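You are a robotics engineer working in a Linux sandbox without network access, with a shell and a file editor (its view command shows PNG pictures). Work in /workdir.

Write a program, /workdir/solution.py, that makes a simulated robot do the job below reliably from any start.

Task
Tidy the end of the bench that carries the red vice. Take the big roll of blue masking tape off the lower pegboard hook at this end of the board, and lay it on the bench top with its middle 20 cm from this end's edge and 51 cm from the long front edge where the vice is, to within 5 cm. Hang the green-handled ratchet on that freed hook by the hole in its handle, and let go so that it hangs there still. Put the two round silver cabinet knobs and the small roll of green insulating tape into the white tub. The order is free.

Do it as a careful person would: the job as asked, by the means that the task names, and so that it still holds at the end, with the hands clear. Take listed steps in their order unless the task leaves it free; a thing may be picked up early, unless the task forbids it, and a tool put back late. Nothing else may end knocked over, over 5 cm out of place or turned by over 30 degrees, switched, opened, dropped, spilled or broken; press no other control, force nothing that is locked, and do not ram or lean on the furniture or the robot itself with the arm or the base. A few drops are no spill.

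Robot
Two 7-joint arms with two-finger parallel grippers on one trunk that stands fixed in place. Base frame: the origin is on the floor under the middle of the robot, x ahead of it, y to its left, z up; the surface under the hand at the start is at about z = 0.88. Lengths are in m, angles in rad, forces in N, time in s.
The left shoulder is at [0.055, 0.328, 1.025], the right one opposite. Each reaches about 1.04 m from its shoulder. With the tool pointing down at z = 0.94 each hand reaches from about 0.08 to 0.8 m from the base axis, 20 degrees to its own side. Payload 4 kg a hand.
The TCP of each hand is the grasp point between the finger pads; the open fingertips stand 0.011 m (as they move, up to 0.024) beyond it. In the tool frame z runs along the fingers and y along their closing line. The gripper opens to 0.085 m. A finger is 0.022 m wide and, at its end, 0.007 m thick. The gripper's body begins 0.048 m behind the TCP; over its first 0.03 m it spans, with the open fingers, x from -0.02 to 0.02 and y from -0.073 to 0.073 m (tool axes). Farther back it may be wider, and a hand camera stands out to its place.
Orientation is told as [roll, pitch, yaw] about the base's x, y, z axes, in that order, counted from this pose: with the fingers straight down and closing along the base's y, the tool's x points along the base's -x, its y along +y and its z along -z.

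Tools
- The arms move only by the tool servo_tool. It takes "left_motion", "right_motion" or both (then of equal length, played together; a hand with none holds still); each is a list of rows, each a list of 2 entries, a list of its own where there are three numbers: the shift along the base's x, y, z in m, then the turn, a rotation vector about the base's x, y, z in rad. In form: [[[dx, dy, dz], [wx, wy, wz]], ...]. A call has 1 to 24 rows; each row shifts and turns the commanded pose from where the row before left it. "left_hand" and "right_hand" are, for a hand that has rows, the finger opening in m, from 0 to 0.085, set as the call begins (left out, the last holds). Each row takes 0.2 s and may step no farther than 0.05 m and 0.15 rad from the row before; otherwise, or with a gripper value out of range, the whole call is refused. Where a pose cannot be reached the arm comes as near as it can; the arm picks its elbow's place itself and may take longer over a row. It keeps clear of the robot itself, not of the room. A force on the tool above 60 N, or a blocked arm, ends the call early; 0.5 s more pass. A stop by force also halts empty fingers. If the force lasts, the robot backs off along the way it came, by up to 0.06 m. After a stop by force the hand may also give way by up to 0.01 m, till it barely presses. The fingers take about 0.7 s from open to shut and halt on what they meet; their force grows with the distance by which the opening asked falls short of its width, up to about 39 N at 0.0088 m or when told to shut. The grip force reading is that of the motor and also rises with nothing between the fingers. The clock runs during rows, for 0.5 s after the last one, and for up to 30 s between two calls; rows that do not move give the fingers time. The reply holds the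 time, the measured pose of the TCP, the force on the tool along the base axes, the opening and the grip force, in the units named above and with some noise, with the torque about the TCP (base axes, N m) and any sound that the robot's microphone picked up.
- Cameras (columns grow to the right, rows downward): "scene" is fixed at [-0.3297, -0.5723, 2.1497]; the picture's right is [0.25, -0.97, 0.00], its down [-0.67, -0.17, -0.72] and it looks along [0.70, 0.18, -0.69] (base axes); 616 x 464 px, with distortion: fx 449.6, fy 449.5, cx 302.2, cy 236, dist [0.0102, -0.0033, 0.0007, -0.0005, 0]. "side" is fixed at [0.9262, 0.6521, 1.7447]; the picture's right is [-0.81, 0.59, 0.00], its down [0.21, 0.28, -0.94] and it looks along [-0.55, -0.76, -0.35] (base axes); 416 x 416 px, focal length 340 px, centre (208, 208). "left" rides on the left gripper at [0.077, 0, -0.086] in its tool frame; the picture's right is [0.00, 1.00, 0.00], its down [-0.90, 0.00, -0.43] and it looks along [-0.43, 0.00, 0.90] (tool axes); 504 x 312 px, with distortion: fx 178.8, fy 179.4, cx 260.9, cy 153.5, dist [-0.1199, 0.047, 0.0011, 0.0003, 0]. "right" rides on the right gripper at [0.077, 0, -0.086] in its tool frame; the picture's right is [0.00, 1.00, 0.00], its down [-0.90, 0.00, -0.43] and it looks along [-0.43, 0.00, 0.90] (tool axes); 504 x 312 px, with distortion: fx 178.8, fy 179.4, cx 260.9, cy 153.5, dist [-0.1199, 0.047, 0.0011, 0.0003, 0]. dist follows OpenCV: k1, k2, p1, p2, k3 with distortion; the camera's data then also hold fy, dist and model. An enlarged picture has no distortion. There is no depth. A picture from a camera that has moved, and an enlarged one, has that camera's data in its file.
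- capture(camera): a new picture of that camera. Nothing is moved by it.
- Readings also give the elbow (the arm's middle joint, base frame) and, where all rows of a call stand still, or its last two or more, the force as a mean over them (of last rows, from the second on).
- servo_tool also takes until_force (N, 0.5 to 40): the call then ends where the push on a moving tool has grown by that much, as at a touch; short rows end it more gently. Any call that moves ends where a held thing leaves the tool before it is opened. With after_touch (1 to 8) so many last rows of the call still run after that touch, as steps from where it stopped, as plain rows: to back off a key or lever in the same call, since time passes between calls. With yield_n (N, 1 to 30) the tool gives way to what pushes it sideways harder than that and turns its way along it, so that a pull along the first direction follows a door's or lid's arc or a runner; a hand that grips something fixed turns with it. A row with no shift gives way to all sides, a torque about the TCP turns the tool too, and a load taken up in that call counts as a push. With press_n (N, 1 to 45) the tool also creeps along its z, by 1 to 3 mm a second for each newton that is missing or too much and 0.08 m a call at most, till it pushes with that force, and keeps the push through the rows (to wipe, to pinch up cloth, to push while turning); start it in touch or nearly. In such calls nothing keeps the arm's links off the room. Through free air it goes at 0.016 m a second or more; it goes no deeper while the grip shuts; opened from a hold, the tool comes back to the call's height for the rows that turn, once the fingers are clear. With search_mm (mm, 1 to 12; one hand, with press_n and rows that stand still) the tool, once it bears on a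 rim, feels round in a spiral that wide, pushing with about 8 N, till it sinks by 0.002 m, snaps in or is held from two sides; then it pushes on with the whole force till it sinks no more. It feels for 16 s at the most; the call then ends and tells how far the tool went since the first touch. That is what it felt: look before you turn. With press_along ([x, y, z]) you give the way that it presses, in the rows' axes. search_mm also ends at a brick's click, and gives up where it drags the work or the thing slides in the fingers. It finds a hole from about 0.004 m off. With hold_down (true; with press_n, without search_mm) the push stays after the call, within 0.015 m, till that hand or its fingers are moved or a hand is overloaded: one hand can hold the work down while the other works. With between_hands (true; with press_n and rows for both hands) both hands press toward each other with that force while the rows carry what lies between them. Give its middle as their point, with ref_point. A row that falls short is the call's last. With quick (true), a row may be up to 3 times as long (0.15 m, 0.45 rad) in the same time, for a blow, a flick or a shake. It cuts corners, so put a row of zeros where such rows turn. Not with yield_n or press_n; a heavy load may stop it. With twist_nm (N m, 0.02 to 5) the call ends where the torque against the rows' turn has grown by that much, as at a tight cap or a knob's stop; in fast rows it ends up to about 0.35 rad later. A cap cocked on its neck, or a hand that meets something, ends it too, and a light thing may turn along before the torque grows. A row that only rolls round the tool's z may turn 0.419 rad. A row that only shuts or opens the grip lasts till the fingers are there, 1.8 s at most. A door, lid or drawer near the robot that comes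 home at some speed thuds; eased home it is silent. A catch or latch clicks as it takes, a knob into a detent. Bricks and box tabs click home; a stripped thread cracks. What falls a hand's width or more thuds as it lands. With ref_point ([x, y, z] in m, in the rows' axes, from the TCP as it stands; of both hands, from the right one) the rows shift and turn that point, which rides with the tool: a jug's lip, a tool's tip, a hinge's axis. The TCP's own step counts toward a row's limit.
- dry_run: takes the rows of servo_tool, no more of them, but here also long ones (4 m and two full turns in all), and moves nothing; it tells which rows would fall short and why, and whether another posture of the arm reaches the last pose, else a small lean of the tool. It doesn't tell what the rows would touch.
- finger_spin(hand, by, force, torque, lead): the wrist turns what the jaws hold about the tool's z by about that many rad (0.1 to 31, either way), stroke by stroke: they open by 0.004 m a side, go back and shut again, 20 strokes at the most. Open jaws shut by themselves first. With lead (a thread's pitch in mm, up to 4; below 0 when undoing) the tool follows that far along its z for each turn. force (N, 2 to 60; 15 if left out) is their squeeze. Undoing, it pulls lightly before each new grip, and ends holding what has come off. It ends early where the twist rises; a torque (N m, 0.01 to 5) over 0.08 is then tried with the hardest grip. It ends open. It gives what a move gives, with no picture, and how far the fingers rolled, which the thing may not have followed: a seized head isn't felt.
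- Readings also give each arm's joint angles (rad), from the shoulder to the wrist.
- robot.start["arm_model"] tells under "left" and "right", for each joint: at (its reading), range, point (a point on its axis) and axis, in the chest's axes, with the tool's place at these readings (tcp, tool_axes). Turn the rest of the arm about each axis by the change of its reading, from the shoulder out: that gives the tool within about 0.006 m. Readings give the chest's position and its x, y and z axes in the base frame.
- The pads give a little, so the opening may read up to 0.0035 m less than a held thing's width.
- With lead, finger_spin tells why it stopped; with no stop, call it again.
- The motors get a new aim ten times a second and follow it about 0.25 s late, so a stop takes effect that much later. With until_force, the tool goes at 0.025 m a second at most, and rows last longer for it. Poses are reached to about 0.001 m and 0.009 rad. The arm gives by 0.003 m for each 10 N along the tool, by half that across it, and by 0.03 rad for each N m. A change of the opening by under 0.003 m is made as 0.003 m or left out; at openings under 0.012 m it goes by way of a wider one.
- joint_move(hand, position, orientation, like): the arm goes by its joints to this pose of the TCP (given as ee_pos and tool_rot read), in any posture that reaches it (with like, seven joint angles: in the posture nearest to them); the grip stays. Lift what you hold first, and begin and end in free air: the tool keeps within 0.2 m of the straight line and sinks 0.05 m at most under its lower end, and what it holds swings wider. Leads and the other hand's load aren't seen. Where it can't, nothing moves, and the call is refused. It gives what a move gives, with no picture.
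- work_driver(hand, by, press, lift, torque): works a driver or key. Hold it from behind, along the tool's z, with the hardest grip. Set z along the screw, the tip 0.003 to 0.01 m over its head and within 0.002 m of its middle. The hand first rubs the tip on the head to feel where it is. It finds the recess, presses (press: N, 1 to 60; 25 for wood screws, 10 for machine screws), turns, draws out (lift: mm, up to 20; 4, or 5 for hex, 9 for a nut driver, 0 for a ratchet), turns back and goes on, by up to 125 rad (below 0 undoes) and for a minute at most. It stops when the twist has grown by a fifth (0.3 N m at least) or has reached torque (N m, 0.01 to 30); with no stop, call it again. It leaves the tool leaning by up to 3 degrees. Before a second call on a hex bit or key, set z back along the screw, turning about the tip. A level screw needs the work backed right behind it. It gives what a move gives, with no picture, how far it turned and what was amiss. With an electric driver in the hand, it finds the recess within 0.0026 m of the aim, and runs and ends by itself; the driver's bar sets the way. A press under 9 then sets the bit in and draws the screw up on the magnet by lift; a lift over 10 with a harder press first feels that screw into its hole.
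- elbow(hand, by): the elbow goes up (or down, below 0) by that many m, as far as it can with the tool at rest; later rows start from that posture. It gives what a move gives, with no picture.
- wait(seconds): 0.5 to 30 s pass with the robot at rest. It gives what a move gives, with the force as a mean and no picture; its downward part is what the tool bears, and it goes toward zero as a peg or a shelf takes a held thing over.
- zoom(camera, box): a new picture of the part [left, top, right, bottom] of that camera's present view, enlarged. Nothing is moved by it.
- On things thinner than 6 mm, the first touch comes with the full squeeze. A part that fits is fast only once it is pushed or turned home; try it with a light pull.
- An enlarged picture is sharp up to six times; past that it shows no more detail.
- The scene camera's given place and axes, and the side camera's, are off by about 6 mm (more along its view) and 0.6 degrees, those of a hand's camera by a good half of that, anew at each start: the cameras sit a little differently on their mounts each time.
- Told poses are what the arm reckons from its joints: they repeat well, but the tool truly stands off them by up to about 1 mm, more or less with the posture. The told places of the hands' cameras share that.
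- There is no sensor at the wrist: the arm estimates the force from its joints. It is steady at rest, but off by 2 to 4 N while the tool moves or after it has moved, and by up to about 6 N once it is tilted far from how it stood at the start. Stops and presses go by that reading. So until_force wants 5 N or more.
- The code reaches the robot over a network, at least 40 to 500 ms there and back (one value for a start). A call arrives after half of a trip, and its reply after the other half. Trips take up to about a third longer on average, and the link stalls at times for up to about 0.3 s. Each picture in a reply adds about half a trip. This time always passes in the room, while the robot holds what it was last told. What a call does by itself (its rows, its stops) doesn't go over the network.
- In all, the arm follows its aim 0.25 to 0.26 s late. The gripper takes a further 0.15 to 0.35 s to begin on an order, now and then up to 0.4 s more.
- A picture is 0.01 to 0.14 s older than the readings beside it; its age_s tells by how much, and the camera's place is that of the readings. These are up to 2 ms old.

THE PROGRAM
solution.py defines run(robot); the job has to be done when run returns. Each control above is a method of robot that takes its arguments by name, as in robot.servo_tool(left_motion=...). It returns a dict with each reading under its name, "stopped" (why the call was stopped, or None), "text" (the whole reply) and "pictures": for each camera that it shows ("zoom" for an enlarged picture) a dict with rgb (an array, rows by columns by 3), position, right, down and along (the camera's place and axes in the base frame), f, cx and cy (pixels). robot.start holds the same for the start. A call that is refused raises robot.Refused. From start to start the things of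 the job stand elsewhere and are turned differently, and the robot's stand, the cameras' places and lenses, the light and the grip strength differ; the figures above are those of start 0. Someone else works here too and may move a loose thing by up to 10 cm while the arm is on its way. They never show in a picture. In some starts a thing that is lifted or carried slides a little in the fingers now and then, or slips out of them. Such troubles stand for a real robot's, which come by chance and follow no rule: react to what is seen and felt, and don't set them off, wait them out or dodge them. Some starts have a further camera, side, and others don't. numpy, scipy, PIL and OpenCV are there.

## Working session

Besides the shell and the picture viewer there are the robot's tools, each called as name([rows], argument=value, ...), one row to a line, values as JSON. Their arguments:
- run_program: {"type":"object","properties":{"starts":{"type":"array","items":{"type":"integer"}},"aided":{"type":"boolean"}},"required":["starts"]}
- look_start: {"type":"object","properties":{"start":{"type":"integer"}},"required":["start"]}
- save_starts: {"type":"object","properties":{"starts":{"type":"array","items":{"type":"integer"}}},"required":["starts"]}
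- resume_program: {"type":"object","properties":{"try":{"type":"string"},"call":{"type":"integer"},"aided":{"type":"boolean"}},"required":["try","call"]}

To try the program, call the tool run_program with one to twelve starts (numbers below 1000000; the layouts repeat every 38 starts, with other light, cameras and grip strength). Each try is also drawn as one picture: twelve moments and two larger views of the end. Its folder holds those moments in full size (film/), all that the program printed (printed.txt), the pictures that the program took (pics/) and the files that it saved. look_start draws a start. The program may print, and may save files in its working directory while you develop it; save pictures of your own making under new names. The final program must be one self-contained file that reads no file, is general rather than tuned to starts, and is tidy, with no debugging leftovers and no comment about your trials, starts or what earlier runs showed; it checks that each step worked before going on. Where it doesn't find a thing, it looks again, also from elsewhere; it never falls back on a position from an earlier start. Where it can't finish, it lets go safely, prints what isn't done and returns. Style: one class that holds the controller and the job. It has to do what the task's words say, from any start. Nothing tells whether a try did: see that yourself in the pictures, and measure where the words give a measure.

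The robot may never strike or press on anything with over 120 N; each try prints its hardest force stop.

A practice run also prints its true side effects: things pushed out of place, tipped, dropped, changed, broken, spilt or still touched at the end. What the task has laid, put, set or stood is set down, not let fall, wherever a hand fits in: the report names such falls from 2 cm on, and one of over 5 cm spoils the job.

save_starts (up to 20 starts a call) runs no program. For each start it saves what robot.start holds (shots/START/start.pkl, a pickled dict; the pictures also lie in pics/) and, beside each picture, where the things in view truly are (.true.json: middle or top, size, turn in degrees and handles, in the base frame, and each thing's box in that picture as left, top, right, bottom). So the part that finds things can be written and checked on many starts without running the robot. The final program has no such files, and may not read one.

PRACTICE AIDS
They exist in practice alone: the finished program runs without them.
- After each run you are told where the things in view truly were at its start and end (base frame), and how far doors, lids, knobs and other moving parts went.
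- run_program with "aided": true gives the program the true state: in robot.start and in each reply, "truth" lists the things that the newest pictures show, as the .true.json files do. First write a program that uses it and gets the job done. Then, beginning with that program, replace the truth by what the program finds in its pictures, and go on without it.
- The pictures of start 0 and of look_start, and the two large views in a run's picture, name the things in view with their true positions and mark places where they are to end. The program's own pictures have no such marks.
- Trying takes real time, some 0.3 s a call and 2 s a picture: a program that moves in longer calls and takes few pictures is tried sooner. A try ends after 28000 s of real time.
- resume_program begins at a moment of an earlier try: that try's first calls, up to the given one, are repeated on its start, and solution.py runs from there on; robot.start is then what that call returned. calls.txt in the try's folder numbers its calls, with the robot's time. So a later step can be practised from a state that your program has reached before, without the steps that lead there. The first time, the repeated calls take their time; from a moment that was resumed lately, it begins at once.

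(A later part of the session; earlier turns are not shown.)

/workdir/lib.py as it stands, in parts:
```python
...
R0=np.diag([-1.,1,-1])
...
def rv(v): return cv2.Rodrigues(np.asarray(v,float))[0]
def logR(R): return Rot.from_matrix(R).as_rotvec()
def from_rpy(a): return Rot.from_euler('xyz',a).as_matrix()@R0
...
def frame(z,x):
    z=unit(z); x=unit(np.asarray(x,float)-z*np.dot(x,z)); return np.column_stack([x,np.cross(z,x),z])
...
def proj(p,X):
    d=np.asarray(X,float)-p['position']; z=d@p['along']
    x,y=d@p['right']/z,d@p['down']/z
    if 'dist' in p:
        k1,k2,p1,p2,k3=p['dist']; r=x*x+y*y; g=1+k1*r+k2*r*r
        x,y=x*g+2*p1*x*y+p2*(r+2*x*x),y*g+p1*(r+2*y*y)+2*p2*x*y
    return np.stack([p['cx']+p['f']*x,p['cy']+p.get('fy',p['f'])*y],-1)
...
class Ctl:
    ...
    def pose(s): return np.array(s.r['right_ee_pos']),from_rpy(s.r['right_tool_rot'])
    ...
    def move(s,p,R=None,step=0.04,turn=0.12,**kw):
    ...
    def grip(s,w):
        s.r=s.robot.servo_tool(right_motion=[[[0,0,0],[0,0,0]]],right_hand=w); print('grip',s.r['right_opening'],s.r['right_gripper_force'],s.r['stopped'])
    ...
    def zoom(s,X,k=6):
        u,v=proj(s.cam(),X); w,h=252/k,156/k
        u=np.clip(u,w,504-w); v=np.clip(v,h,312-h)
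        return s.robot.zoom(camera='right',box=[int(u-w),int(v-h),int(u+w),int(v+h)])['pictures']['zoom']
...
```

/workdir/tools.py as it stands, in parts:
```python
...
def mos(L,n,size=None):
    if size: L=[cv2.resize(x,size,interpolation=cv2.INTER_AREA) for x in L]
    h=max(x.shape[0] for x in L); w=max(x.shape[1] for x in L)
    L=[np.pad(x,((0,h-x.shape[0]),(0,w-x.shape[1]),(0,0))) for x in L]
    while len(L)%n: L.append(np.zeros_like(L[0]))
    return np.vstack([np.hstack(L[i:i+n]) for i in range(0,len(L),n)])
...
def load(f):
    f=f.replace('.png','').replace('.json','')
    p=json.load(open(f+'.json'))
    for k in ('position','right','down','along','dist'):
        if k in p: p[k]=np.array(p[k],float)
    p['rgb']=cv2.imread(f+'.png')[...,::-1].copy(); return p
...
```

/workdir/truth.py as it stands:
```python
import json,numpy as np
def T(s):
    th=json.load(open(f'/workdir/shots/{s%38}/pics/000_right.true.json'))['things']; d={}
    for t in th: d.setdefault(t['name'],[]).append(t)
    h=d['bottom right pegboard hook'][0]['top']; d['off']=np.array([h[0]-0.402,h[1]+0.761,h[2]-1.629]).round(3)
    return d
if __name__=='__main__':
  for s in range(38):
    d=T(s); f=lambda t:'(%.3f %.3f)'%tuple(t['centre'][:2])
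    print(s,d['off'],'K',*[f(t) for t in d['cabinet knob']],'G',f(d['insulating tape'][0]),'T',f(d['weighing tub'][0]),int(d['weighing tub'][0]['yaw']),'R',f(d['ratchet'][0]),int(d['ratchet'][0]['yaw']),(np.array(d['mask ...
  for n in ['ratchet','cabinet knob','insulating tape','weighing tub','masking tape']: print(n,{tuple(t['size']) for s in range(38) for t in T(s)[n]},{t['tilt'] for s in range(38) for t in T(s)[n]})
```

run_program(starts=[1,2,3,4,5,7,10,12,13,17,20,22], aided=true)

```text
start 1: the program ran to its end; ended at 44 s after 41 calls; force stops 0; side effects: none; picture: runs/019_start1/film.png
truly, at the start (base frame, m): masking tape middle [0.402, -0.794, 1.591], turned -11.0 degrees; ratchet middle [0.396, -0.448, 0.896], turned 44.0 degrees; bottom right pegboard hook top [0.402, -0.761, 1.629], turned 180.0 degrees; insulating tape middle [0.438, -0.289, 0.889], turned -11.0 degrees; weighing tub inside top [0.643, -0.212, 0.883], turned -114.0 degrees; cabinet knob middle [0.345, -0.33, 0.892], turned -28.0 degrees; cabinet knob middle [0.451, -0.172, 0.892], turned -45.0 degrees; vice jaw middle [0.34, -0.097, 0.958], slid to 0.0 (shut 0.0, open 0.064); weighing tub middle [0.643, -0.212, 0.905], turned -114.0 degrees; vice screw handle middle [0.316, -0.007, 0.93], turned to 0.0 degrees (shut 0.0, open 3840.0); bench grinder wheels middle [0.77, -0.43, 1.005], turned to 0.0 degrees (shut 0.0, open 180.0)
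truly, at the end (base frame, m): masking tape middle [0.402, -0.794, 1.591], turned -11.0 degrees; machine bench top top [1.4, -0.47, 0.88], turned 180.0 degrees; ratchet middle [0.396, -0.448, 0.896], turned 44.0 degrees; bottom right pegboard hook top [0.402, -0.761, 1.629], turned 180.0 degrees; insulating tape middle [0.438, -0.289, 0.889], turned -11.0 degrees; weighing tub inside top [0.643, -0.212, 0.883], turned -114.0 degrees; cabinet knob middle [0.345, -0.33, 0.892], turned -28.0 degrees; cabinet knob middle [0.451, -0.172, 0.892], turned -45.0 degrees; cross screwdriver middle [0.402, -0.799, 1.788], turned -124.0 degrees; vice screw handle middle [0.316, -0.007, 0.93], turned to 0.0 degrees (shut 0.0, open 3840.0); rubber mallet middle [0.733, -0.8, 1.73], turned 89.0 degrees
truly, parts that move: vice jaw slides from 0 (shut) to 64 (open) mm: 0 at the start, 0 to 0 on the way, 0 at the end; vice screw handle turns from 0 (shut) to 3840 (open) degrees: 0 at the start, 0 to 0 on the way, 0 at the end; bench grinder wheels turns from 0 (shut) to 180 (open) degrees: 0 at the start, 0 to 0 on the way, 0 at the end; bench grinder switch turns from -7 (shut) to 7 (open) degrees: -7 at the start, -7 to -7 on the way, -7 at the end

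start 2: the program ran to its end; ended at 60 s after 41 calls; force stops 0; side effects: none; picture: runs/019_start2/film.png
truly, at the start (base frame, m): masking tape middle [0.402, -0.794, 1.591], turned -11.0 degrees; ratchet middle [0.49, -0.507, 0.896], turned 170.0 degrees; bottom right pegboard hook top [0.402, -0.761, 1.629], turned 180.0 degrees; insulating tape middle [0.498, -0.139, 0.889], turned 90.0 degrees; weighing tub inside top [0.461, -0.271, 0.883], turned 89.0 degrees; cabinet knob middle [0.406, -0.387, 0.892], turned -47.0 degrees; cabinet knob middle [0.278, -0.393, 0.892], turned 160.0 degrees; weighing tub middle [0.461, -0.271, 0.905], turned 89.0 degrees; vice jaw middle [0.34, -0.097, 0.958], slid to 0.0 (shut 0.0, open 0.064); vice screw handle middle [0.316, -0.007, 0.93], turned to 0.0 degrees (shut 0.0, open 3840.0); bench grinder wheels middle [0.77, -0.43, 1.005], turned to 0.0 degrees (shut 0.0, open 180.0)
truly, at the end (base frame, m): masking tape middle [0.402, -0.794, 1.591], turned -11.0 degrees; ratchet middle [0.49, -0.507, 0.896], turned 170.0 degrees; bottom right pegboard hook top [0.402, -0.761, 1.629], turned 180.0 degrees; insulating tape middle [0.498, -0.139, 0.889], turned 90.0 degrees; weighing tub inside top [0.461, -0.271, 0.883], turned 89.0 degrees; cabinet knob middle [0.406, -0.387, 0.892], turned -47.0 degrees; cabinet knob middle [0.278, -0.393, 0.892], turned 160.0 degrees; cross screwdriver middle [0.402, -0.799, 1.788], turned -124.0 degrees; vice screw handle middle [0.316, -0.007, 0.93], turned to 0.0 degrees (shut 0.0, open 3840.0); rubber mallet middle [0.733, -0.8, 1.73], turned 89.0 degrees
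truly, parts that move: vice jaw slides from 0 (shut) to 64 (open) mm: 0 at the start, 0 to 0 on the way, 0 at the end; vice screw handle turns from 0 (shut) to 3840 (open) degrees: 0 at the start, 0 to 0 on the way, 0 at the end; bench grinder wheels turns from 0 (shut) to 180 (open) degrees: 0 at the start, 0 to 0 on the way, 0 at the end; bench grinder switch turns from -7 (shut) to 7 (open) degrees: -7 at the start, -7 to -7 on the way, -7 at the end

start 3: the program ran to its end; ended at 49 s after 41 calls; force stops 0; side effects: none; picture: runs/019_start3/film.png
truly, at the start (base frame, m): masking tape middle [0.452, -0.844, 1.591], turned -11.0 degrees; ratchet middle [0.569, -0.563, 0.896], turned 174.0 degrees; bottom right pegboard hook top [0.452, -0.811, 1.629], turned 180.0 degrees; insulating tape middle [0.605, -0.369, 0.889], turned -24.0 degrees; weighing tub inside top [0.675, -0.234, 0.883], turned -179.0 degrees; cabinet knob middle [0.487, -0.228, 0.892], turned -162.0 degrees; cabinet knob middle [0.296, -0.624, 0.892], turned -156.0 degrees; vice jaw middle [0.39, -0.147, 0.958], slid to 0.0 (shut 0.0, open 0.064); vice screw handle middle [0.366, -0.057, 0.93], turned to 0.0 degrees (shut 0.0, open 3840.0); weighing tub middle [0.675, -0.234, 0.905], turned -179.0 degrees
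truly, at the end (base frame, m): masking tape middle [0.452, -0.844, 1.591], turned -11.0 degrees; machine bench top top [1.45, -0.52, 0.88], turned 180.0 degrees; ratchet middle [0.569, -0.563, 0.896], turned 174.0 degrees; bottom right pegboard hook top [0.452, -0.811, 1.629], turned 180.0 degrees; insulating tape middle [0.605, -0.369, 0.889], turned -24.0 degrees; weighing tub inside top [0.675, -0.234, 0.883], turned -179.0 degrees; cabinet knob middle [0.487, -0.228, 0.892], turned -162.0 degrees; cabinet knob middle [0.296, -0.624, 0.892], turned -156.0 degrees; cross screwdriver middle [0.452, -0.849, 1.788], turned -124.0 degrees; vice screw handle middle [0.366, -0.057, 0.93], turned to 0.0 degrees (shut 0.0, open 3840.0)
truly, parts that move: vice jaw slides from 0 (shut) to 64 (open) mm: 0 at the start, 0 to 0 on the way, 0 at the end; vice screw handle turns from 0 (shut) to 3840 (open) degrees: 0 at the start, 0 to 0 on the way, 0 at the end; bench grinder wheels turns from 0 (shut) to 180 (open) degrees: 0 at the start, 0 to 0 on the way, 0 at the end; bench grinder switch turns from -7 (shut) to 7 (open) degrees: -7 at the start, -7 to -7 on the way, -7 at the end

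start 4: the program ran to its end; ended at 53 s after 41 calls; force stops 0; side effects: none; picture: runs/019_start4/film.png
truly, at the start (base frame, m): masking tape middle [0.402, -0.794, 1.591], turned -11.0 degrees; ratchet middle [0.439, -0.361, 0.896], turned -135.0 degrees; bottom right pegboard hook top [0.402, -0.761, 1.629], turned 180.0 degrees; insulating tape middle [0.599, -0.154, 0.889], turned -118.0 degrees; weighing tub inside top [0.753, -0.268, 0.883], turned 97.0 degrees; cabinet knob middle [0.231, -0.399, 0.892], turned 2.0 degrees; cabinet knob middle [0.225, -0.304, 0.892], turned -5.0 degrees; vice jaw middle [0.34, -0.097, 0.958], slid to 0.0 (shut 0.0, open 0.064); vice screw handle middle [0.316, -0.007, 0.93], turned to 0.0 degrees (shut 0.0, open 3840.0); bench grinder wheels middle [0.77, -0.43, 1.005], turned to 0.0 degrees (shut 0.0, open 180.0); weighing tub middle [0.753, -0.268, 0.905], turned 97.0 degrees
truly, at the end (base frame, m): masking tape middle [0.402, -0.794, 1.591], turned -11.0 degrees; ratchet middle [0.439, -0.361, 0.896], turned -135.0 degrees; bottom right pegboard hook top [0.402, -0.761, 1.629], turned 180.0 degrees; insulating tape middle [0.599, -0.154, 0.889], turned -118.0 degrees; weighing tub inside top [0.753, -0.268, 0.883], turned 97.0 degrees; cabinet knob middle [0.231, -0.399, 0.892], turned 2.0 degrees; cabinet knob middle [0.225, -0.304, 0.892], turned -5.0 degrees; cross screwdriver middle [0.402, -0.799, 1.788], turned -124.0 degrees; vice screw handle middle [0.316, -0.007, 0.93], turned to 0.0 degrees (shut 0.0, open 3840.0); rubber mallet middle [0.733, -0.8, 1.73], turned 89.0 degrees
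truly, parts that move: vice jaw slides from 0 (shut) to 64 (open) mm: 0 at the start, 0 to 0 on the way, 0 at the end; vice screw handle turns from 0 (shut) to 3840 (open) degrees: 0 at the start, 0 to 0 on the way, 0 at the end; bench grinder wheels turns from 0 (shut) to 180 (open) degrees: 0 at the start, 0 to 0 on the way, 0 at the end; bench grinder switch turns from -7 (shut) to 7 (open) degrees: -7 at the start, -7 to -7 on the way, -7 at the end

start 5: the program ran to its end; ended at 57 s after 41 calls; force stops 0; side effects: none; picture: runs/019_start5/film.png
truly, at the start (base frame, m): masking tape middle [0.402, -0.794, 1.591], turned -11.0 degrees; ratchet middle [0.545, -0.515, 0.896], turned 28.0 degrees; bottom right pegboard hook top [0.402, -0.761, 1.629], turned 180.0 degrees; insulating tape middle [0.61, -0.148, 0.889], turned -99.0 degrees; weighing tub inside top [0.51, -0.286, 0.883], turned -106.0 degrees; cabinet knob middle [0.431, -0.173, 0.892], turned 84.0 degrees; cabinet knob middle [0.254, -0.299, 0.892], turned -80.0 degrees; weighing tub middle [0.51, -0.286, 0.905], turned -106.0 degrees; vice jaw middle [0.34, -0.097, 0.958], slid to 0.0 (shut 0.0, open 0.064); vice screw handle middle [0.316, -0.007, 0.93], turned to 0.0 degrees (shut 0.0, open 3840.0); bench grinder wheels middle [0.77, -0.43, 1.005], turned to 0.0 degrees (shut 0.0, open 180.0)
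truly, at the end (base frame, m): masking tape middle [0.402, -0.794, 1.591], turned -11.0 degrees; ratchet middle [0.545, -0.515, 0.896], turned 28.0 degrees; bottom right pegboard hook top [0.402, -0.761, 1.629], turned 180.0 degrees; insulating tape middle [0.61, -0.148, 0.889], turned -99.0 degrees; weighing tub inside top [0.51, -0.286, 0.883], turned -106.0 degrees; cabinet knob middle [0.431, -0.173, 0.892], turned 84.0 degrees; cabinet knob middle [0.254, -0.299, 0.892], turned -80.0 degrees; cross screwdriver middle [0.402, -0.799, 1.788], turned -124.0 degrees; vice screw handle middle [0.316, -0.007, 0.93], turned to 0.0 degrees (shut 0.0, open 3840.0); rubber mallet middle [0.733, -0.8, 1.73], turned 89.0 degrees
truly, parts that move: vice jaw slides from 0 (shut) to 64 (open) mm: 0 at the start, 0 to 0 on the way, 0 at the end; vice screw handle turns from 0 (shut) to 3840 (open) degrees: 0 at the start, 0 to 0 on the way, 0 at the end; bench grinder wheels turns from 0 (shut) to 180 (open) degrees: 0 at the start, 0 to 0 on the way, 0 at the end; bench grinder switch turns from -7 (shut) to 7 (open) degrees: -7 at the start, -7 to -7 on the way, -7 at the end

start 7: the program ran to its end; ended at 45 s after 41 calls; force stops 0; side effects: none; picture: runs/019_start7/film.png
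truly, at the start (base frame, m): masking tape middle [0.402, -0.794, 1.591], turned -11.0 degrees; ratchet middle [0.583, -0.575, 0.896], turned 91.0 degrees; bottom right pegboard hook top [0.402, -0.761, 1.629], turned 180.0 degrees; insulating tape middle [0.616, -0.202, 0.889], turned -65.0 degrees; weighing tub inside top [0.477, -0.194, 0.883], turned -93.0 degrees; cabinet knob middle [0.364, -0.557, 0.892], turned -2.0 degrees; cabinet knob middle [0.383, -0.405, 0.892], turned -102.0 degrees; weighing tub middle [0.477, -0.194, 0.905], turned -93.0 degrees; vice jaw middle [0.34, -0.097, 0.958], slid to 0.0 (shut 0.0, open 0.064); vice screw handle middle [0.316, -0.007, 0.93], turned to 0.0 degrees (shut 0.0, open 3840.0); bench grinder wheels middle [0.77, -0.43, 1.005], turned to 0.0 degrees (shut 0.0, open 180.0)
truly, at the end (base frame, m): masking tape middle [0.402, -0.794, 1.591], turned -11.0 degrees; machine bench top top [1.4, -0.47, 0.88], turned 180.0 degrees; ratchet middle [0.583, -0.575, 0.896], turned 91.0 degrees; bottom right pegboard hook top [0.402, -0.761, 1.629], turned 180.0 degrees; insulating tape middle [0.616, -0.202, 0.889], turned -65.0 degrees; weighing tub inside top [0.477, -0.194, 0.883], turned -93.0 degrees; cabinet knob middle [0.364, -0.557, 0.892], turned -2.0 degrees; cabinet knob middle [0.383, -0.405, 0.892], turned -102.0 degrees; cross screwdriver middle [0.402, -0.799, 1.788], turned -124.0 degrees; vice screw handle middle [0.316, -0.007, 0.93], turned to 0.0 degrees (shut 0.0, open 3840.0); rubber mallet middle [0.733, -0.8, 1.73], turned 89.0 degrees
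truly, parts that move: vice jaw slides from 0 (shut) to 64 (open) mm: 0 at the start, 0 to 0 on the way, 0 at the end; vice screw handle turns from 0 (shut) to 3840 (open) degrees: 0 at the start, 0 to 0 on the way, 0 at the end; bench grinder wheels turns from 0 (shut) to 180 (open) degrees: 0 at the start, 0 to 0 on the way, 0 at the end; bench grinder switch turns from -7 (shut) to 7 (open) degrees: -7 at the start, -7 to -7 on the way, -7 at the end

start 10: the program ran to its end; ended at 54 s after 41 calls; force stops 0; side effects: none; picture: runs/019_start10/film.png
truly, at the start (base frame, m): masking tape middle [0.352, -0.844, 1.591], turned -11.0 degrees; ratchet middle [0.279, -0.569, 0.896], turned -12.0 degrees; bottom right pegboard hook top [0.352, -0.811, 1.629], turned 180.0 degrees; insulating tape middle [0.497, -0.278, 0.889], turned -83.0 degrees; weighing tub inside top [0.41, -0.437, 0.883], turned 94.0 degrees; cabinet knob middle [0.533, -0.54, 0.892], turned -73.0 degrees; cabinet knob middle [0.309, -0.374, 0.892], turned -41.0 degrees; weighing tub middle [0.41, -0.437, 0.905], turned 94.0 degrees; vice jaw middle [0.29, -0.147, 0.958], slid to 0.0 (shut 0.0, open 0.064); vice screw handle middle [0.266, -0.057, 0.93], turned to 0.0 degrees (shut 0.0, open 3840.0); bench grinder wheels middle [0.72, -0.48, 1.005], turned to 0.0 degrees (shut 0.0, open 180.0); bench grinder switch middle [0.72, -0.405, 0.908], turned to -7.0 degrees (shut -7.0, open 7.0)
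truly, at the end (base frame, m): masking tape middle [0.352, -0.844, 1.591], turned -11.0 degrees; machine bench top top [1.35, -0.52, 0.88], turned 180.0 degrees; ratchet middle [0.279, -0.569, 0.896], turned -12.0 degrees; bottom right pegboard hook top [0.352, -0.811, 1.629], turned 180.0 degrees; insulating tape middle [0.497, -0.278, 0.889], turned -83.0 degrees; weighing tub inside top [0.41, -0.437, 0.883], turned 94.0 degrees; cabinet knob middle [0.533, -0.54, 0.892], turned -73.0 degrees; cross screwdriver middle [0.352, -0.849, 1.788], turned -124.0 degrees; rubber mallet middle [0.683, -0.85, 1.73], turned 89.0 degrees
truly, parts that move: vice jaw slides from 0 (shut) to 64 (open) mm: 0 at the start, 0 to 0 on the way, 0 at the end; vice screw handle turns from 0 (shut) to 3840 (open) degrees: 0 at the start, 0 to 0 on the way, 0 at the end; bench grinder wheels turns from 0 (shut) to 180 (open) degrees: 0 at the start, 0 to 0 on the way, 0 at the end; bench grinder switch turns from -7 (shut) to 7 (open) degrees: -7 at the start, -7 to -7 on the way, -7 at the end

start 12: the program ran to its end; ended at 43 s after 41 calls; force stops 0; side effects: none; picture: runs/019_start12/film.png
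truly, at the start (base frame, m): masking tape middle [0.352, -0.844, 1.591], turned -11.0 degrees; ratchet middle [0.406, -0.553, 0.896], turned 149.0 degrees; bottom right pegboard hook top [0.352, -0.811, 1.629], turned 180.0 degrees; insulating tape middle [0.538, -0.254, 0.889], turned 2.0 degrees; weighing tub inside top [0.416, -0.38, 0.883], turned 0.0 degrees; cabinet knob middle [0.421, -0.249, 0.892], turned 57.0 degrees; cabinet knob middle [0.204, -0.578, 0.892], turned -128.0 degrees; weighing tub middle [0.416, -0.38, 0.905], turned 0.0 degrees; vice jaw middle [0.29, -0.147, 0.958], slid to 0.0 (shut 0.0, open 0.064); vice screw handle middle [0.266, -0.057, 0.93], turned to 0.0 degrees (shut 0.0, open 3840.0); bench grinder wheels middle [0.72, -0.48, 1.005], turned to 0.0 degrees (shut 0.0, open 180.0); bench grinder switch middle [0.72, -0.405, 0.908], turned to -7.0 degrees (shut -7.0, open 7.0)
truly, at the end (base frame, m): masking tape middle [0.352, -0.844, 1.591], turned -11.0 degrees; machine bench top top [1.35, -0.52, 0.88], turned 180.0 degrees; ratchet middle [0.406, -0.553, 0.896], turned 149.0 degrees; bottom right pegboard hook top [0.352, -0.811, 1.629], turned 180.0 degrees; insulating tape middle [0.538, -0.254, 0.889], turned 2.0 degrees; weighing tub inside top [0.416, -0.38, 0.883], turned 0.0 degrees; cabinet knob middle [0.421, -0.249, 0.892], turned 57.0 degrees; cabinet knob middle [0.204, -0.578, 0.892], turned -128.0 degrees; cross screwdriver middle [0.352, -0.849, 1.788], turned -124.0 degrees; rubber mallet middle [0.683, -0.85, 1.73], turned 89.0 degrees
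truly, parts that move: vice jaw slides from 0 (shut) to 64 (open) mm: 0 at the start, 0 to 0 on the way, 0 at the end; vice screw handle turns from 0 (shut) to 3840 (open) degrees: 0 at the start, 0 to 0 on the way, 0 at the end; bench grinder wheels turns from 0 (shut) to 180 (open) degrees: 0 at the start, 0 to 0 on the way, 0 at the end; bench grinder switch turns from -7 (shut) to 7 (open) degrees: -7 at the start, -7 to -7 on the way, -7 at the end

start 13: the program ran to its end; ended at 46 s after 41 calls; force stops 0; side effects: none; picture: runs/019_start13/film.png
truly, at the start (base frame, m): masking tape middle [0.402, -0.794, 1.591], turned -11.0 degrees; ratchet middle [0.528, -0.601, 0.896], turned 107.0 degrees; bottom right pegboard hook top [0.402, -0.761, 1.629], turned 180.0 degrees; insulating tape middle [0.296, -0.399, 0.889], turned -68.0 degrees; weighing tub inside top [0.51, -0.427, 0.883], turned 0.0 degrees; cabinet knob middle [0.571, -0.319, 0.892], turned 4.0 degrees; cabinet knob middle [0.335, -0.57, 0.892], turned -85.0 degrees; weighing tub middle [0.51, -0.427, 0.905], turned 0.0 degrees; vice jaw middle [0.34, -0.097, 0.958], slid to 0.0 (shut 0.0, open 0.064); vice screw handle middle [0.316, -0.007, 0.93], turned to 0.0 degrees (shut 0.0, open 3840.0); bench grinder wheels middle [0.77, -0.43, 1.005], turned to 0.0 degrees (shut 0.0, open 180.0)
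truly, at the end (base frame, m): masking tape middle [0.402, -0.794, 1.591], turned -11.0 degrees; machine bench top top [1.4, -0.47, 0.88], turned 180.0 degrees; ratchet middle [0.528, -0.601, 0.896], turned 107.0 degrees; bottom right pegboard hook top [0.402, -0.761, 1.629], turned 180.0 degrees; insulating tape middle [0.296, -0.399, 0.889], turned -68.0 degrees; weighing tub inside top [0.51, -0.427, 0.883], turned 0.0 degrees; cabinet knob middle [0.571, -0.319, 0.892], turned 4.0 degrees; cabinet knob middle [0.335, -0.57, 0.892], turned -85.0 degrees; cross screwdriver middle [0.402, -0.799, 1.788], turned -124.0 degrees; vice screw handle middle [0.316, -0.007, 0.93], turned to 0.0 degrees (shut 0.0, open 3840.0); rubber mallet middle [0.733, -0.8, 1.73], turned 89.0 degrees
truly, parts that move: vice jaw slides from 0 (shut) to 64 (open) mm: 0 at the start, 0 to 0 on the way, 0 at the end; vice screw handle turns from 0 (shut) to 3840 (open) degrees: 0 at the start, 0 to 0 on the way, 0 at the end; bench grinder wheels turns from 0 (shut) to 180 (open) degrees: 0 at the start, 0 to 0 on the way, 0 at the end; bench grinder switch turns from -7 (shut) to 7 (open) degrees: -7 at the start, -7 to -7 on the way, -7 at the end

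start 17: the program ran to its end; ended at 44 s after 41 calls; force stops 0; side effects: none; picture: runs/019_start17/film.png
truly, at the start (base frame, m): masking tape middle [0.352, -0.844, 1.591], turned -11.0 degrees; ratchet middle [0.472, -0.416, 0.896], turned 13.0 degrees; bottom right pegboard hook top [0.352, -0.811, 1.629], turned 180.0 degrees; insulating tape middle [0.601, -0.215, 0.889], turned 126.0 degrees; weighing tub inside top [0.501, -0.614, 0.883], turned 82.0 degrees; cabinet knob middle [0.209, -0.506, 0.892], turned -134.0 degrees; cabinet knob middle [0.213, -0.42, 0.892], turned 126.0 degrees; vice jaw middle [0.29, -0.147, 0.958], slid to 0.0 (shut 0.0, open 0.064); vice screw handle middle [0.266, -0.057, 0.93], turned to 0.0 degrees (shut 0.0, open 3840.0); weighing tub middle [0.501, -0.614, 0.905], turned 82.0 degrees; bench grinder wheels middle [0.72, -0.48, 1.005], turned to 0.0 degrees (shut 0.0, open 180.0); bench grinder switch middle [0.72, -0.405, 0.908], turned to -7.0 degrees (shut -7.0, open 7.0)
truly, at the end (base frame, m): masking tape middle [0.352, -0.844, 1.591], turned -11.0 degrees; machine bench top top [1.35, -0.52, 0.88], turned 180.0 degrees; ratchet middle [0.472, -0.416, 0.896], turned 13.0 degrees; bottom right pegboard hook top [0.352, -0.811, 1.629], turned 180.0 degrees; insulating tape middle [0.601, -0.215, 0.889], turned 126.0 degrees; weighing tub inside top [0.501, -0.614, 0.883], turned 82.0 degrees; cabinet knob middle [0.209, -0.506, 0.892], turned -134.0 degrees; cabinet knob middle [0.213, -0.42, 0.892], turned 126.0 degrees; cross screwdriver middle [0.352, -0.849, 1.788], turned -124.0 degrees; rubber mallet middle [0.683, -0.85, 1.73], turned 89.0 degrees
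truly, parts that move: vice jaw slides from 0 (shut) to 64 (open) mm: 0 at the start, 0 to 0 on the way, 0 at the end; vice screw handle turns from 0 (shut) to 3840 (open) degrees: 0 at the start, 0 to 0 on the way, 0 at the end; bench grinder wheels turns from 0 (shut) to 180 (open) degrees: 0 at the start, 0 to 0 on the way, 0 at the end; bench grinder switch turns from -7 (shut) to 7 (open) degrees: -7 at the start, -7 to -7 on the way, -7 at the end

start 20: the program ran to its end; ended at 42 s after 41 calls; force stops 0; side effects: none; picture: runs/019_start20/film.png
truly, at the start (base frame, m): masking tape middle [0.402, -0.844, 1.591], turned -11.0 degrees; ratchet middle [0.306, -0.481, 0.896], turned 28.0 degrees; bottom right pegboard hook top [0.402, -0.811, 1.629], turned 180.0 degrees; insulating tape middle [0.436, -0.295, 0.889], turned 60.0 degrees; weighing tub inside top [0.584, -0.373, 0.883], turned 12.0 degrees; cabinet knob middle [0.559, -0.569, 0.892], turned -47.0 degrees; cabinet knob middle [0.222, -0.601, 0.892], turned -45.0 degrees; vice jaw middle [0.34, -0.147, 0.958], slid to 0.0 (shut 0.0, open 0.064); weighing tub middle [0.584, -0.373, 0.905], turned 12.0 degrees; vice screw handle middle [0.316, -0.057, 0.93], turned to 0.0 degrees (shut 0.0, open 3840.0); bench grinder wheels middle [0.77, -0.48, 1.005], turned to 0.0 degrees (shut 0.0, open 180.0)
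truly, at the end (base frame, m): masking tape middle [0.402, -0.844, 1.591], turned -11.0 degrees; machine bench top top [1.4, -0.52, 0.88], turned 180.0 degrees; ratchet middle [0.306, -0.481, 0.896], turned 28.0 degrees; bottom right pegboard hook top [0.402, -0.811, 1.629], turned 180.0 degrees; insulating tape middle [0.436, -0.295, 0.889], turned 60.0 degrees; weighing tub inside top [0.584, -0.373, 0.883], turned 12.0 degrees; cabinet knob middle [0.559, -0.569, 0.892], turned -47.0 degrees; cabinet knob middle [0.222, -0.601, 0.892], turned -45.0 degrees; cross screwdriver middle [0.402, -0.849, 1.788], turned -124.0 degrees; vice screw handle middle [0.316, -0.057, 0.93], turned to 0.0 degrees (shut 0.0, open 3840.0)
truly, parts that move: vice jaw slides from 0 (shut) to 64 (open) mm: 0 at the start, 0 to 0 on the way, 0 at the end; vice screw handle turns from 0 (shut) to 3840 (open) degrees: 0 at the start, 0 to 0 on the way, 0 at the end; bench grinder wheels turns from 0 (shut) to 180 (open) degrees: 0 at the start, 0 to 0 on the way, 0 at the end; bench grinder switch turns from -7 (shut) to 7 (open) degrees: -7 at the start, -7 to -7 on the way, -7 at the end

start 22: the program ran to its end; ended at 55 s after 41 calls; force stops 0; side effects: none; picture: runs/019_start22/film.png
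truly, at the start (base frame, m): masking tape middle [0.402, -0.844, 1.591], turned -11.0 degrees; ratchet middle [0.433, -0.55, 0.896], turned -131.0 degrees; bottom right pegboard hook top [0.402, -0.811, 1.629], turned 180.0 degrees; insulating tape middle [0.504, -0.29, 0.889], turned -81.0 degrees; weighing tub inside top [0.64, -0.321, 0.883], turned 9.0 degrees; cabinet knob middle [0.549, -0.58, 0.892], turned 104.0 degrees; cabinet knob middle [0.228, -0.251, 0.892], turned 168.0 degrees; vice jaw middle [0.34, -0.147, 0.958], slid to 0.0 (shut 0.0, open 0.064); vice screw handle middle [0.316, -0.057, 0.93], turned to 0.0 degrees (shut 0.0, open 3840.0); weighing tub middle [0.64, -0.321, 0.905], turned 9.0 degrees; bench grinder wheels middle [0.77, -0.48, 1.005], turned to 0.0 degrees (shut 0.0, open 180.0)
truly, at the end (base frame, m): masking tape middle [0.402, -0.844, 1.591], turned -11.0 degrees; machine bench top top [1.4, -0.52, 0.88], turned 180.0 degrees; ratchet middle [0.433, -0.55, 0.896], turned -131.0 degrees; bottom right pegboard hook top [0.402, -0.811, 1.629], turned 180.0 degrees; insulating tape middle [0.504, -0.29, 0.889], turned -81.0 degrees; weighing tub inside top [0.64, -0.321, 0.883], turned 9.0 degrees; cabinet knob middle [0.549, -0.58, 0.892], turned 104.0 degrees; cabinet knob middle [0.228, -0.251, 0.892], turned 168.0 degrees; cross screwdriver middle [0.402, -0.849, 1.788], turned -124.0 degrees; vice screw handle middle [0.316, -0.057, 0.93], turned to 0.0 degrees (shut 0.0, open 3840.0)
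truly, parts that move: vice jaw slides from 0 (shut) to 64 (open) mm: 0 at the start, 0 to 0 on the way, 0 at the end; vice screw handle turns from 0 (shut) to 3840 (open) degrees: 0 at the start, 0 to 0 on the way, 0 at the end; bench grinder wheels turns from 0 (shut) to 180 (open) degrees: 0 at the start, 0 to 0 on the way, 0 at the end; bench grinder switch turns from -7 (shut) to 7 (open) degrees: -7 at the start, -7 to -7 on the way, -7 at the end
```

```bash
cd /workdir && cat > vis.py <<'E'
import numpy as np, cv2, pickle, glob, itertools
from scipy.optimize import least_squares, minimize
from lib import rv, unit
from truth import T
from tools import mos
BENCH=0.88
def view(p,mount=np.zeros(6)):
    A=np.column_stack([p['right'],p['down'],p['along']]).astype(float)
    return dict(rgb=p['rgb'],f=p['f'],centre=np.array([p['cx'],p['cy']]),eye=np.array(p['position'])+A@mount[:3],axes=A@rv(mount[3:]))
def project(v,X):
    c=(np.asarray(X)-v['eye'])@v['axes']; return v['centre']+v['f']*c[...,:2]/c[...,2:]
def rays(v,uv):
    d=(np.asarray(uv)-v['centre'])/v['f']; return d@v['axes'][:,:2].T+v['axes'][:,2]
def level(v,uv,z):
    d=rays(v,uv); return v['eye']+d*(z-v['eye'][2])/d[...,2:]
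def sample(v,im,X,border=np.nan):
    uv=project(v,X).astype(np.float32); return cv2.remap(im,uv[...,0],uv[...,1],cv2.INTER_LINEAR,borderValue=(border,)*4)
def grid(lo,hi,res,z):
    x,y=np.meshgrid(np.arange(lo[0],hi[0],res),np.arange(lo[1],hi[1],res)); return np.dstack([x,y,np.full_like(x,z)])
def calibrate(pics,verbose=False):
    sift=cv2.SIFT_create(600,contrastThreshold=0.008)
    F=[]
    for p in pics:
        k,d=sift.detectAndCompute(cv2.GaussianBlur(p['rgb'][...,0],(0,0),0.8),None); F.append((np.array([a.pt for a in k]),d))
    pairs=[]
    for i,j in itertools.combinations(range(len(pics)),2):
        a,b=level(view(pics[i]),F[i][0],BENCH),level(view(pics[j]),F[j][0],BENCH)
        m=np.array([(x.queryIdx,x.trainIdx) for x in cv2.BFMatcher(crossCheck=True).match(F[i][1],F[j][1])])
        m=m[np.linalg.norm(a[m[:,0]]-b[m[:,1]],axis=1)<0.025]
        if len(m)>5: pairs.append((i,j,F[i][0][m[:,0]],F[j][0][m[:,1]]))
    def res(x):
        V=[view(p,x) for p in pics]
        return np.concatenate([(level(V[i],a,BENCH)-level(V[j],b,BENCH))[:,:2].ravel() for i,j,a,b in pairs])
    x=np.zeros(6)
    for s in (0.004,0.0015,0.0007): x=least_squares(res,x,loss='cauchy',f_scale=s,x_scale=0.003).x
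    r=np.linalg.norm(res(x).reshape(-1,2),axis=1)
    if verbose:
        k=0; n0=sum(len(a) for i,j,a,b in pairs if i==0)
        print('mount',(x[:3]*1000).round(1),np.degrees(x[3:]).round(2),'n',len(r),'inl',(r<0.0015).sum(),'first',(r[:n0]<0.0015).sum(),'med',np.median(r).round(4))
    return x
def datasets():
    for f in sorted(glob.glob('/workdir/runs/0[12][089]_start*/data.pkl'),key=lambda f:int(f.split('start')[1].split('/')[0])):
        s=int(f.split('start')[1].split('/')[0]); yield s,pickle.load(open(f,'rb'))
E
cat > t.py <<'E'
from vis import *
import time
M={}
for s,d in datasets():
    t=time.time(); print(s,end=' '); M[s]=calibrate(d['survey'],True)
print(time.time()-t)
pickle.dump(M,open('mounts.pkl','wb'))
L=[d['survey'][5]['rgb'][...,::-1] for s,d in datasets()]
cv2.imwrite('view/a.png',mos(L,5,(378,234)))
E
python3 t.py
```

```text
0 mount [ 0.5  0.6 -0.2] [ 0.13 -0.27 -0.31] n 2669 inl 1765 first 485 med 0.0011
1 mount [1.4 2.9 4. ] [-0.09 -0.07 -0.31] n 2461 inl 1504 first 401 med 0.0011
2 mount [-0.5 -0.7  2.9] [ 0.33 -0.25  0.04] n 2768 inl 2244 first 559 med 0.0006
3 mount [ 2.1 -2.   6.7] [-0.13 -0.27  0.1 ] n 3206 inl 2714 first 783 med 0.0006
4 mount [0.3 0.1 4.6] [ 0.07  0.21 -0.03] n 3261 inl 2681 first 725 med 0.0006
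5 mount [-6.2  2.4 -1.2] [ 0.04  0.19 -0.06] n 2874 inl 2090 first 539 med 0.0009
7 mount [ 2.1  0.4 -2.1] [ 0.12 -0.04  0.12] n 3223 inl 2605 first 671 med 0.0007
8 mount [ 4.4  1.3 -0.4] [ 0.15 -0.1   0.19] n 2720 inl 2145 first 465 med 0.0008
10 mount [ 0.3  1.1 -4.7] [0.36 0.18 0.1 ] n 2226 inl 1549 first 355 med 0.0009
12 mount [-0.2  3.5  0.5] [ 0.07 -0.09 -0.06] n 1733 inl 840 first 175 med 0.0016
13 mount [ 0.6  1.4 -2.7] [-0.21  0.39  0.21] n 2312 inl 1498 first 400 med 0.001
15 mount [-0.4  3.  -2.2] [-0.04 -0.04 -0.06] n 2886 inl 2100 first 694 med 0.0008
17 mount [-2.7  1.4  0.3] [-0.24 -0.31 -0.18] n 2861 inl 2228 first 542 med 0.0008
20 mount [1.2 3.7 5.2] [ 0.6  -0.21  0.16] n 2563 inl 1762 first 478 med 0.0009
22 mount [ 0.6 -1.4 -3.8] [ 0.09 -0.38 -0.11] n 2736 inl 1715 first 475 med 0.0012
0.8428890705108643
```

View /workdir/view/a.png

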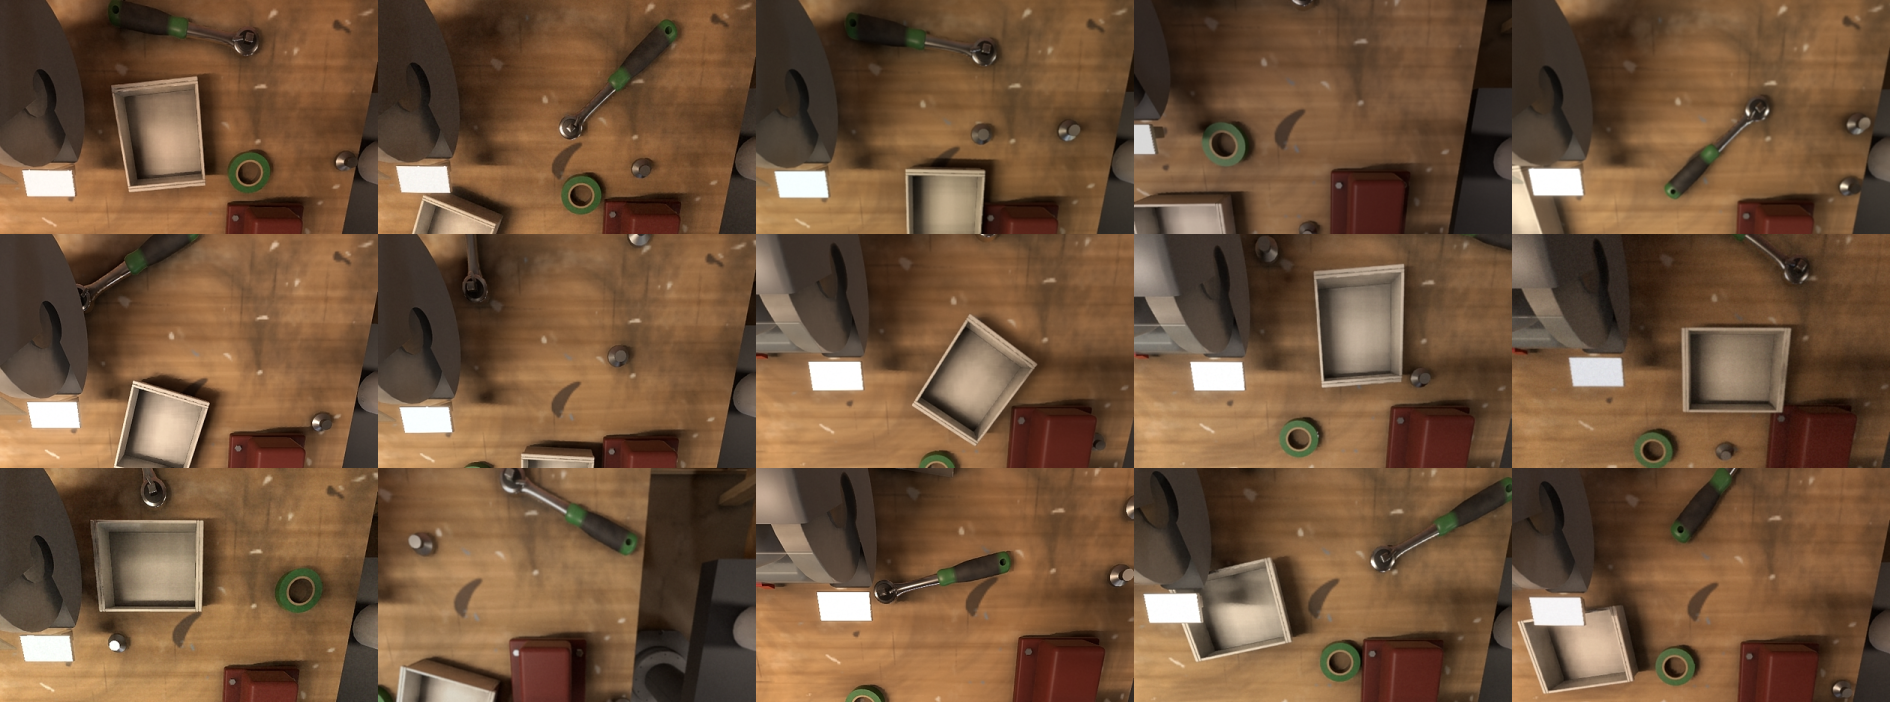

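```bash
cd /workdir && cat > e.py <<'E'
def station(eye,target,xdir):
    a=frame(np.asarray(target,float)-eye,xdir)@rv([0,np.radians(8),0])
    return np.asarray(eye)-a@[0.077,0,-0.086],a
def run(robot):
    np.set_printoptions(precision=4,suppress=True,linewidth=170)
    c=Ctl(robot); c.quiet=True; out=[]
    def shot(X,k): out.append(c.zoom(X,k))
    def go(e,t,x): p,R=station(np.array(e),t,x); c.move(p,R,step=0.05,turn=0.15)
    go([.46,-.4,1.27],[.46,-.4,.88],(0,-1,0))
    go([.45,-.36,1.12],[.66,-.40,.98],(0,0,1)); shot([.66,-.40,.98],1.5)
    go([.45,-.22,1.2],[.70,-.36,.98],(0,0,1)); shot([.70,-.36,.98],1.5)
    go([.60,-.10,1.2],[.72,-.38,.98],(0,0,1)); shot([.72,-.38,.98],1.5)
    go([.62,-.05,1.08],[.70,-.38,.98],(0,0,1)); shot([.70,-.38,.98],1.5)
    go([.55,-.15,1.25],[.45,-.2,.88],(0,-1,0))
    go([.54,-.16,1.10],[.36,-.17,.93],(0,-1,0)); shot([.34,-.17,.93],1.5); shot([.451,-.172,.892],6)
    go([.46,-.4,1.27],[.46,-.4,.88],(0,-1,0))
    go([.46,-.3,1.27],[.46,-.3,.88],(-1,0,0))
    c.move([0.374,-0.2,1.13],R0@np.eye(3),step=0.05); c.move([0.42,-0.1,1.15],rv([0,0,np.pi/2])@R0,step=0.05,right_hand=0.02)
    p=np.array(c.r['left_ee_pos'])
    RL=frame([0,-1,0],[0,0,1])@rv([0,np.radians(8),0]); pl=np.array([0.42,0.22,1.20])-RL@[0.077,0,-0.086]
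    w=logR(RL@from_rpy(c.r['left_tool_rot']).T)
    robot.servo_tool(left_motion=[[list((pl-p)/20),list(w/20)]]*20)
    for wd in (0.016,0.03,0.05):
        c.grip(wd); pic=robot.capture(camera='left')['pictures']['left']; u,v=proj(pic,[0.42,-0.1,1.19])
        z=robot.zoom(camera='left',box=[int(u-84),int(v-52),int(u+84),int(v+52)])['pictures']['zoom']; z['pose']=c.pose(); out.append(z)
    pickle.dump(out,open('shape.pkl','wb'))
E
cat lib.py e.py > solution.py
```

```text
(no output)
```

run_program(starts=[1], aided=true)

```text
start 1: the program crashed; ended at 35 s after 21 calls; force stops 0; side effects: none; picture: runs/020_start1/film.png
truly, at the start (base frame, m): masking tape middle [0.402, -0.794, 1.591], turned -11.0 degrees; ratchet middle [0.396, -0.448, 0.896], turned 44.0 degrees; bottom right pegboard hook top [0.402, -0.761, 1.629], turned 180.0 degrees; insulating tape middle [0.438, -0.289, 0.889], turned -11.0 degrees; weighing tub inside top [0.643, -0.212, 0.883], turned -114.0 degrees; cabinet knob middle [0.345, -0.33, 0.892], turned -28.0 degrees; cabinet knob middle [0.451, -0.172, 0.892], turned -45.0 degrees; vice jaw middle [0.34, -0.097, 0.958], slid to 0.0 (shut 0.0, open 0.064); weighing tub middle [0.643, -0.212, 0.905], turned -114.0 degrees; vice screw handle middle [0.316, -0.007, 0.93], turned to 0.0 degrees (shut 0.0, open 3840.0); bench grinder wheels middle [0.77, -0.43, 1.005], turned to 0.0 degrees (shut 0.0, open 180.0)
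truly, at the end (base frame, m): masking tape middle [0.402, -0.794, 1.591], turned -11.0 degrees; machine bench top top [1.4, -0.47, 0.88], turned 180.0 degrees; ratchet middle [0.396, -0.448, 0.896], turned 44.0 degrees; bottom right pegboard hook top [0.402, -0.761, 1.629], turned 180.0 degrees; insulating tape middle [0.438, -0.289, 0.889], turned -11.0 degrees; weighing tub inside top [0.643, -0.212, 0.883], turned -114.0 degrees; cabinet knob middle [0.345, -0.33, 0.892], turned -28.0 degrees; cabinet knob middle [0.451, -0.172, 0.892], turned -45.0 degrees; vice jaw middle [0.34, -0.097, 0.958], slid to 0.0 (shut 0.0, open 0.064); weighing tub middle [0.643, -0.212, 0.905], turned -114.0 degrees; vice screw handle middle [0.316, -0.007, 0.93], turned to 0.0 degrees (shut 0.0, open 3840.0); bench grinder switch middle [0.77, -0.355, 0.908], turned to -7.0 degrees (shut -7.0, open 7.0); bench grinder wheels middle [0.77, -0.43, 1.005], turned to 0.0 degrees (shut 0.0, open 180.0)
truly, parts that move: vice jaw slides from 0 (shut) to 64 (open) mm: 0 at the start, 0 to 0 on the way, 0 at the end; vice screw handle turns from 0 (shut) to 3840 (open) degrees: 0 at the start, 0 to 0 on the way, 0 at the end; bench grinder wheels turns from 0 (shut) to 180 (open) degrees: 0 at the start, 0 to 0 on the way, 0 at the end; bench grinder switch turns from -7 (shut) to 7 (open) degrees: -7 at the start, -7 to -7 on the way, -7 at the end
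STOP stopped in row 3 (right hand): the arm was blocked (forearm on something outside); the commanded pose is now the measured one
grip 0.0157 0.1 None
Traceback (most recent call last):
  File "solution.py", line 119, in run
    z=robot.zoom(camera='left',box=[int(u-84),int(v-52),int(u+84),int(v+52)])['pictures']['zoom']; z['pose']=c.pose(); out.append(z)
      ~~~~~~~~~~^^^^^^^^^^^^^^^^^^^^^^^^^^^^^^^^^^^^^^^^^^^^^^^^^^^^^^^^^^^^^
Refused: -221 is not a number from 0 to 504
```

```bash
cd /workdir && cat > t.py <<'E'
from vis import *
o=pickle.load(open(sorted(glob.glob('runs/*/shape.pkl'))[-1],'rb'))
cv2.imwrite('view/a.png',mos([(255*(p['rgb'][...,::-1]/255.)**0.7).astype('uint8') for p in o],3))
E
python3 t.py
```

```text
Traceback (most recent call last):
  File "/workdir/t.py", line 2, in <module>
    o=pickle.load(open(sorted(glob.glob('runs/*/shape.pkl'))[-1],'rb'))
                       ~~~~~~~~~~~~~~~~~~~~~~~~~~~~~~~~~~~~~^^^^
IndexError: list index out of range
```

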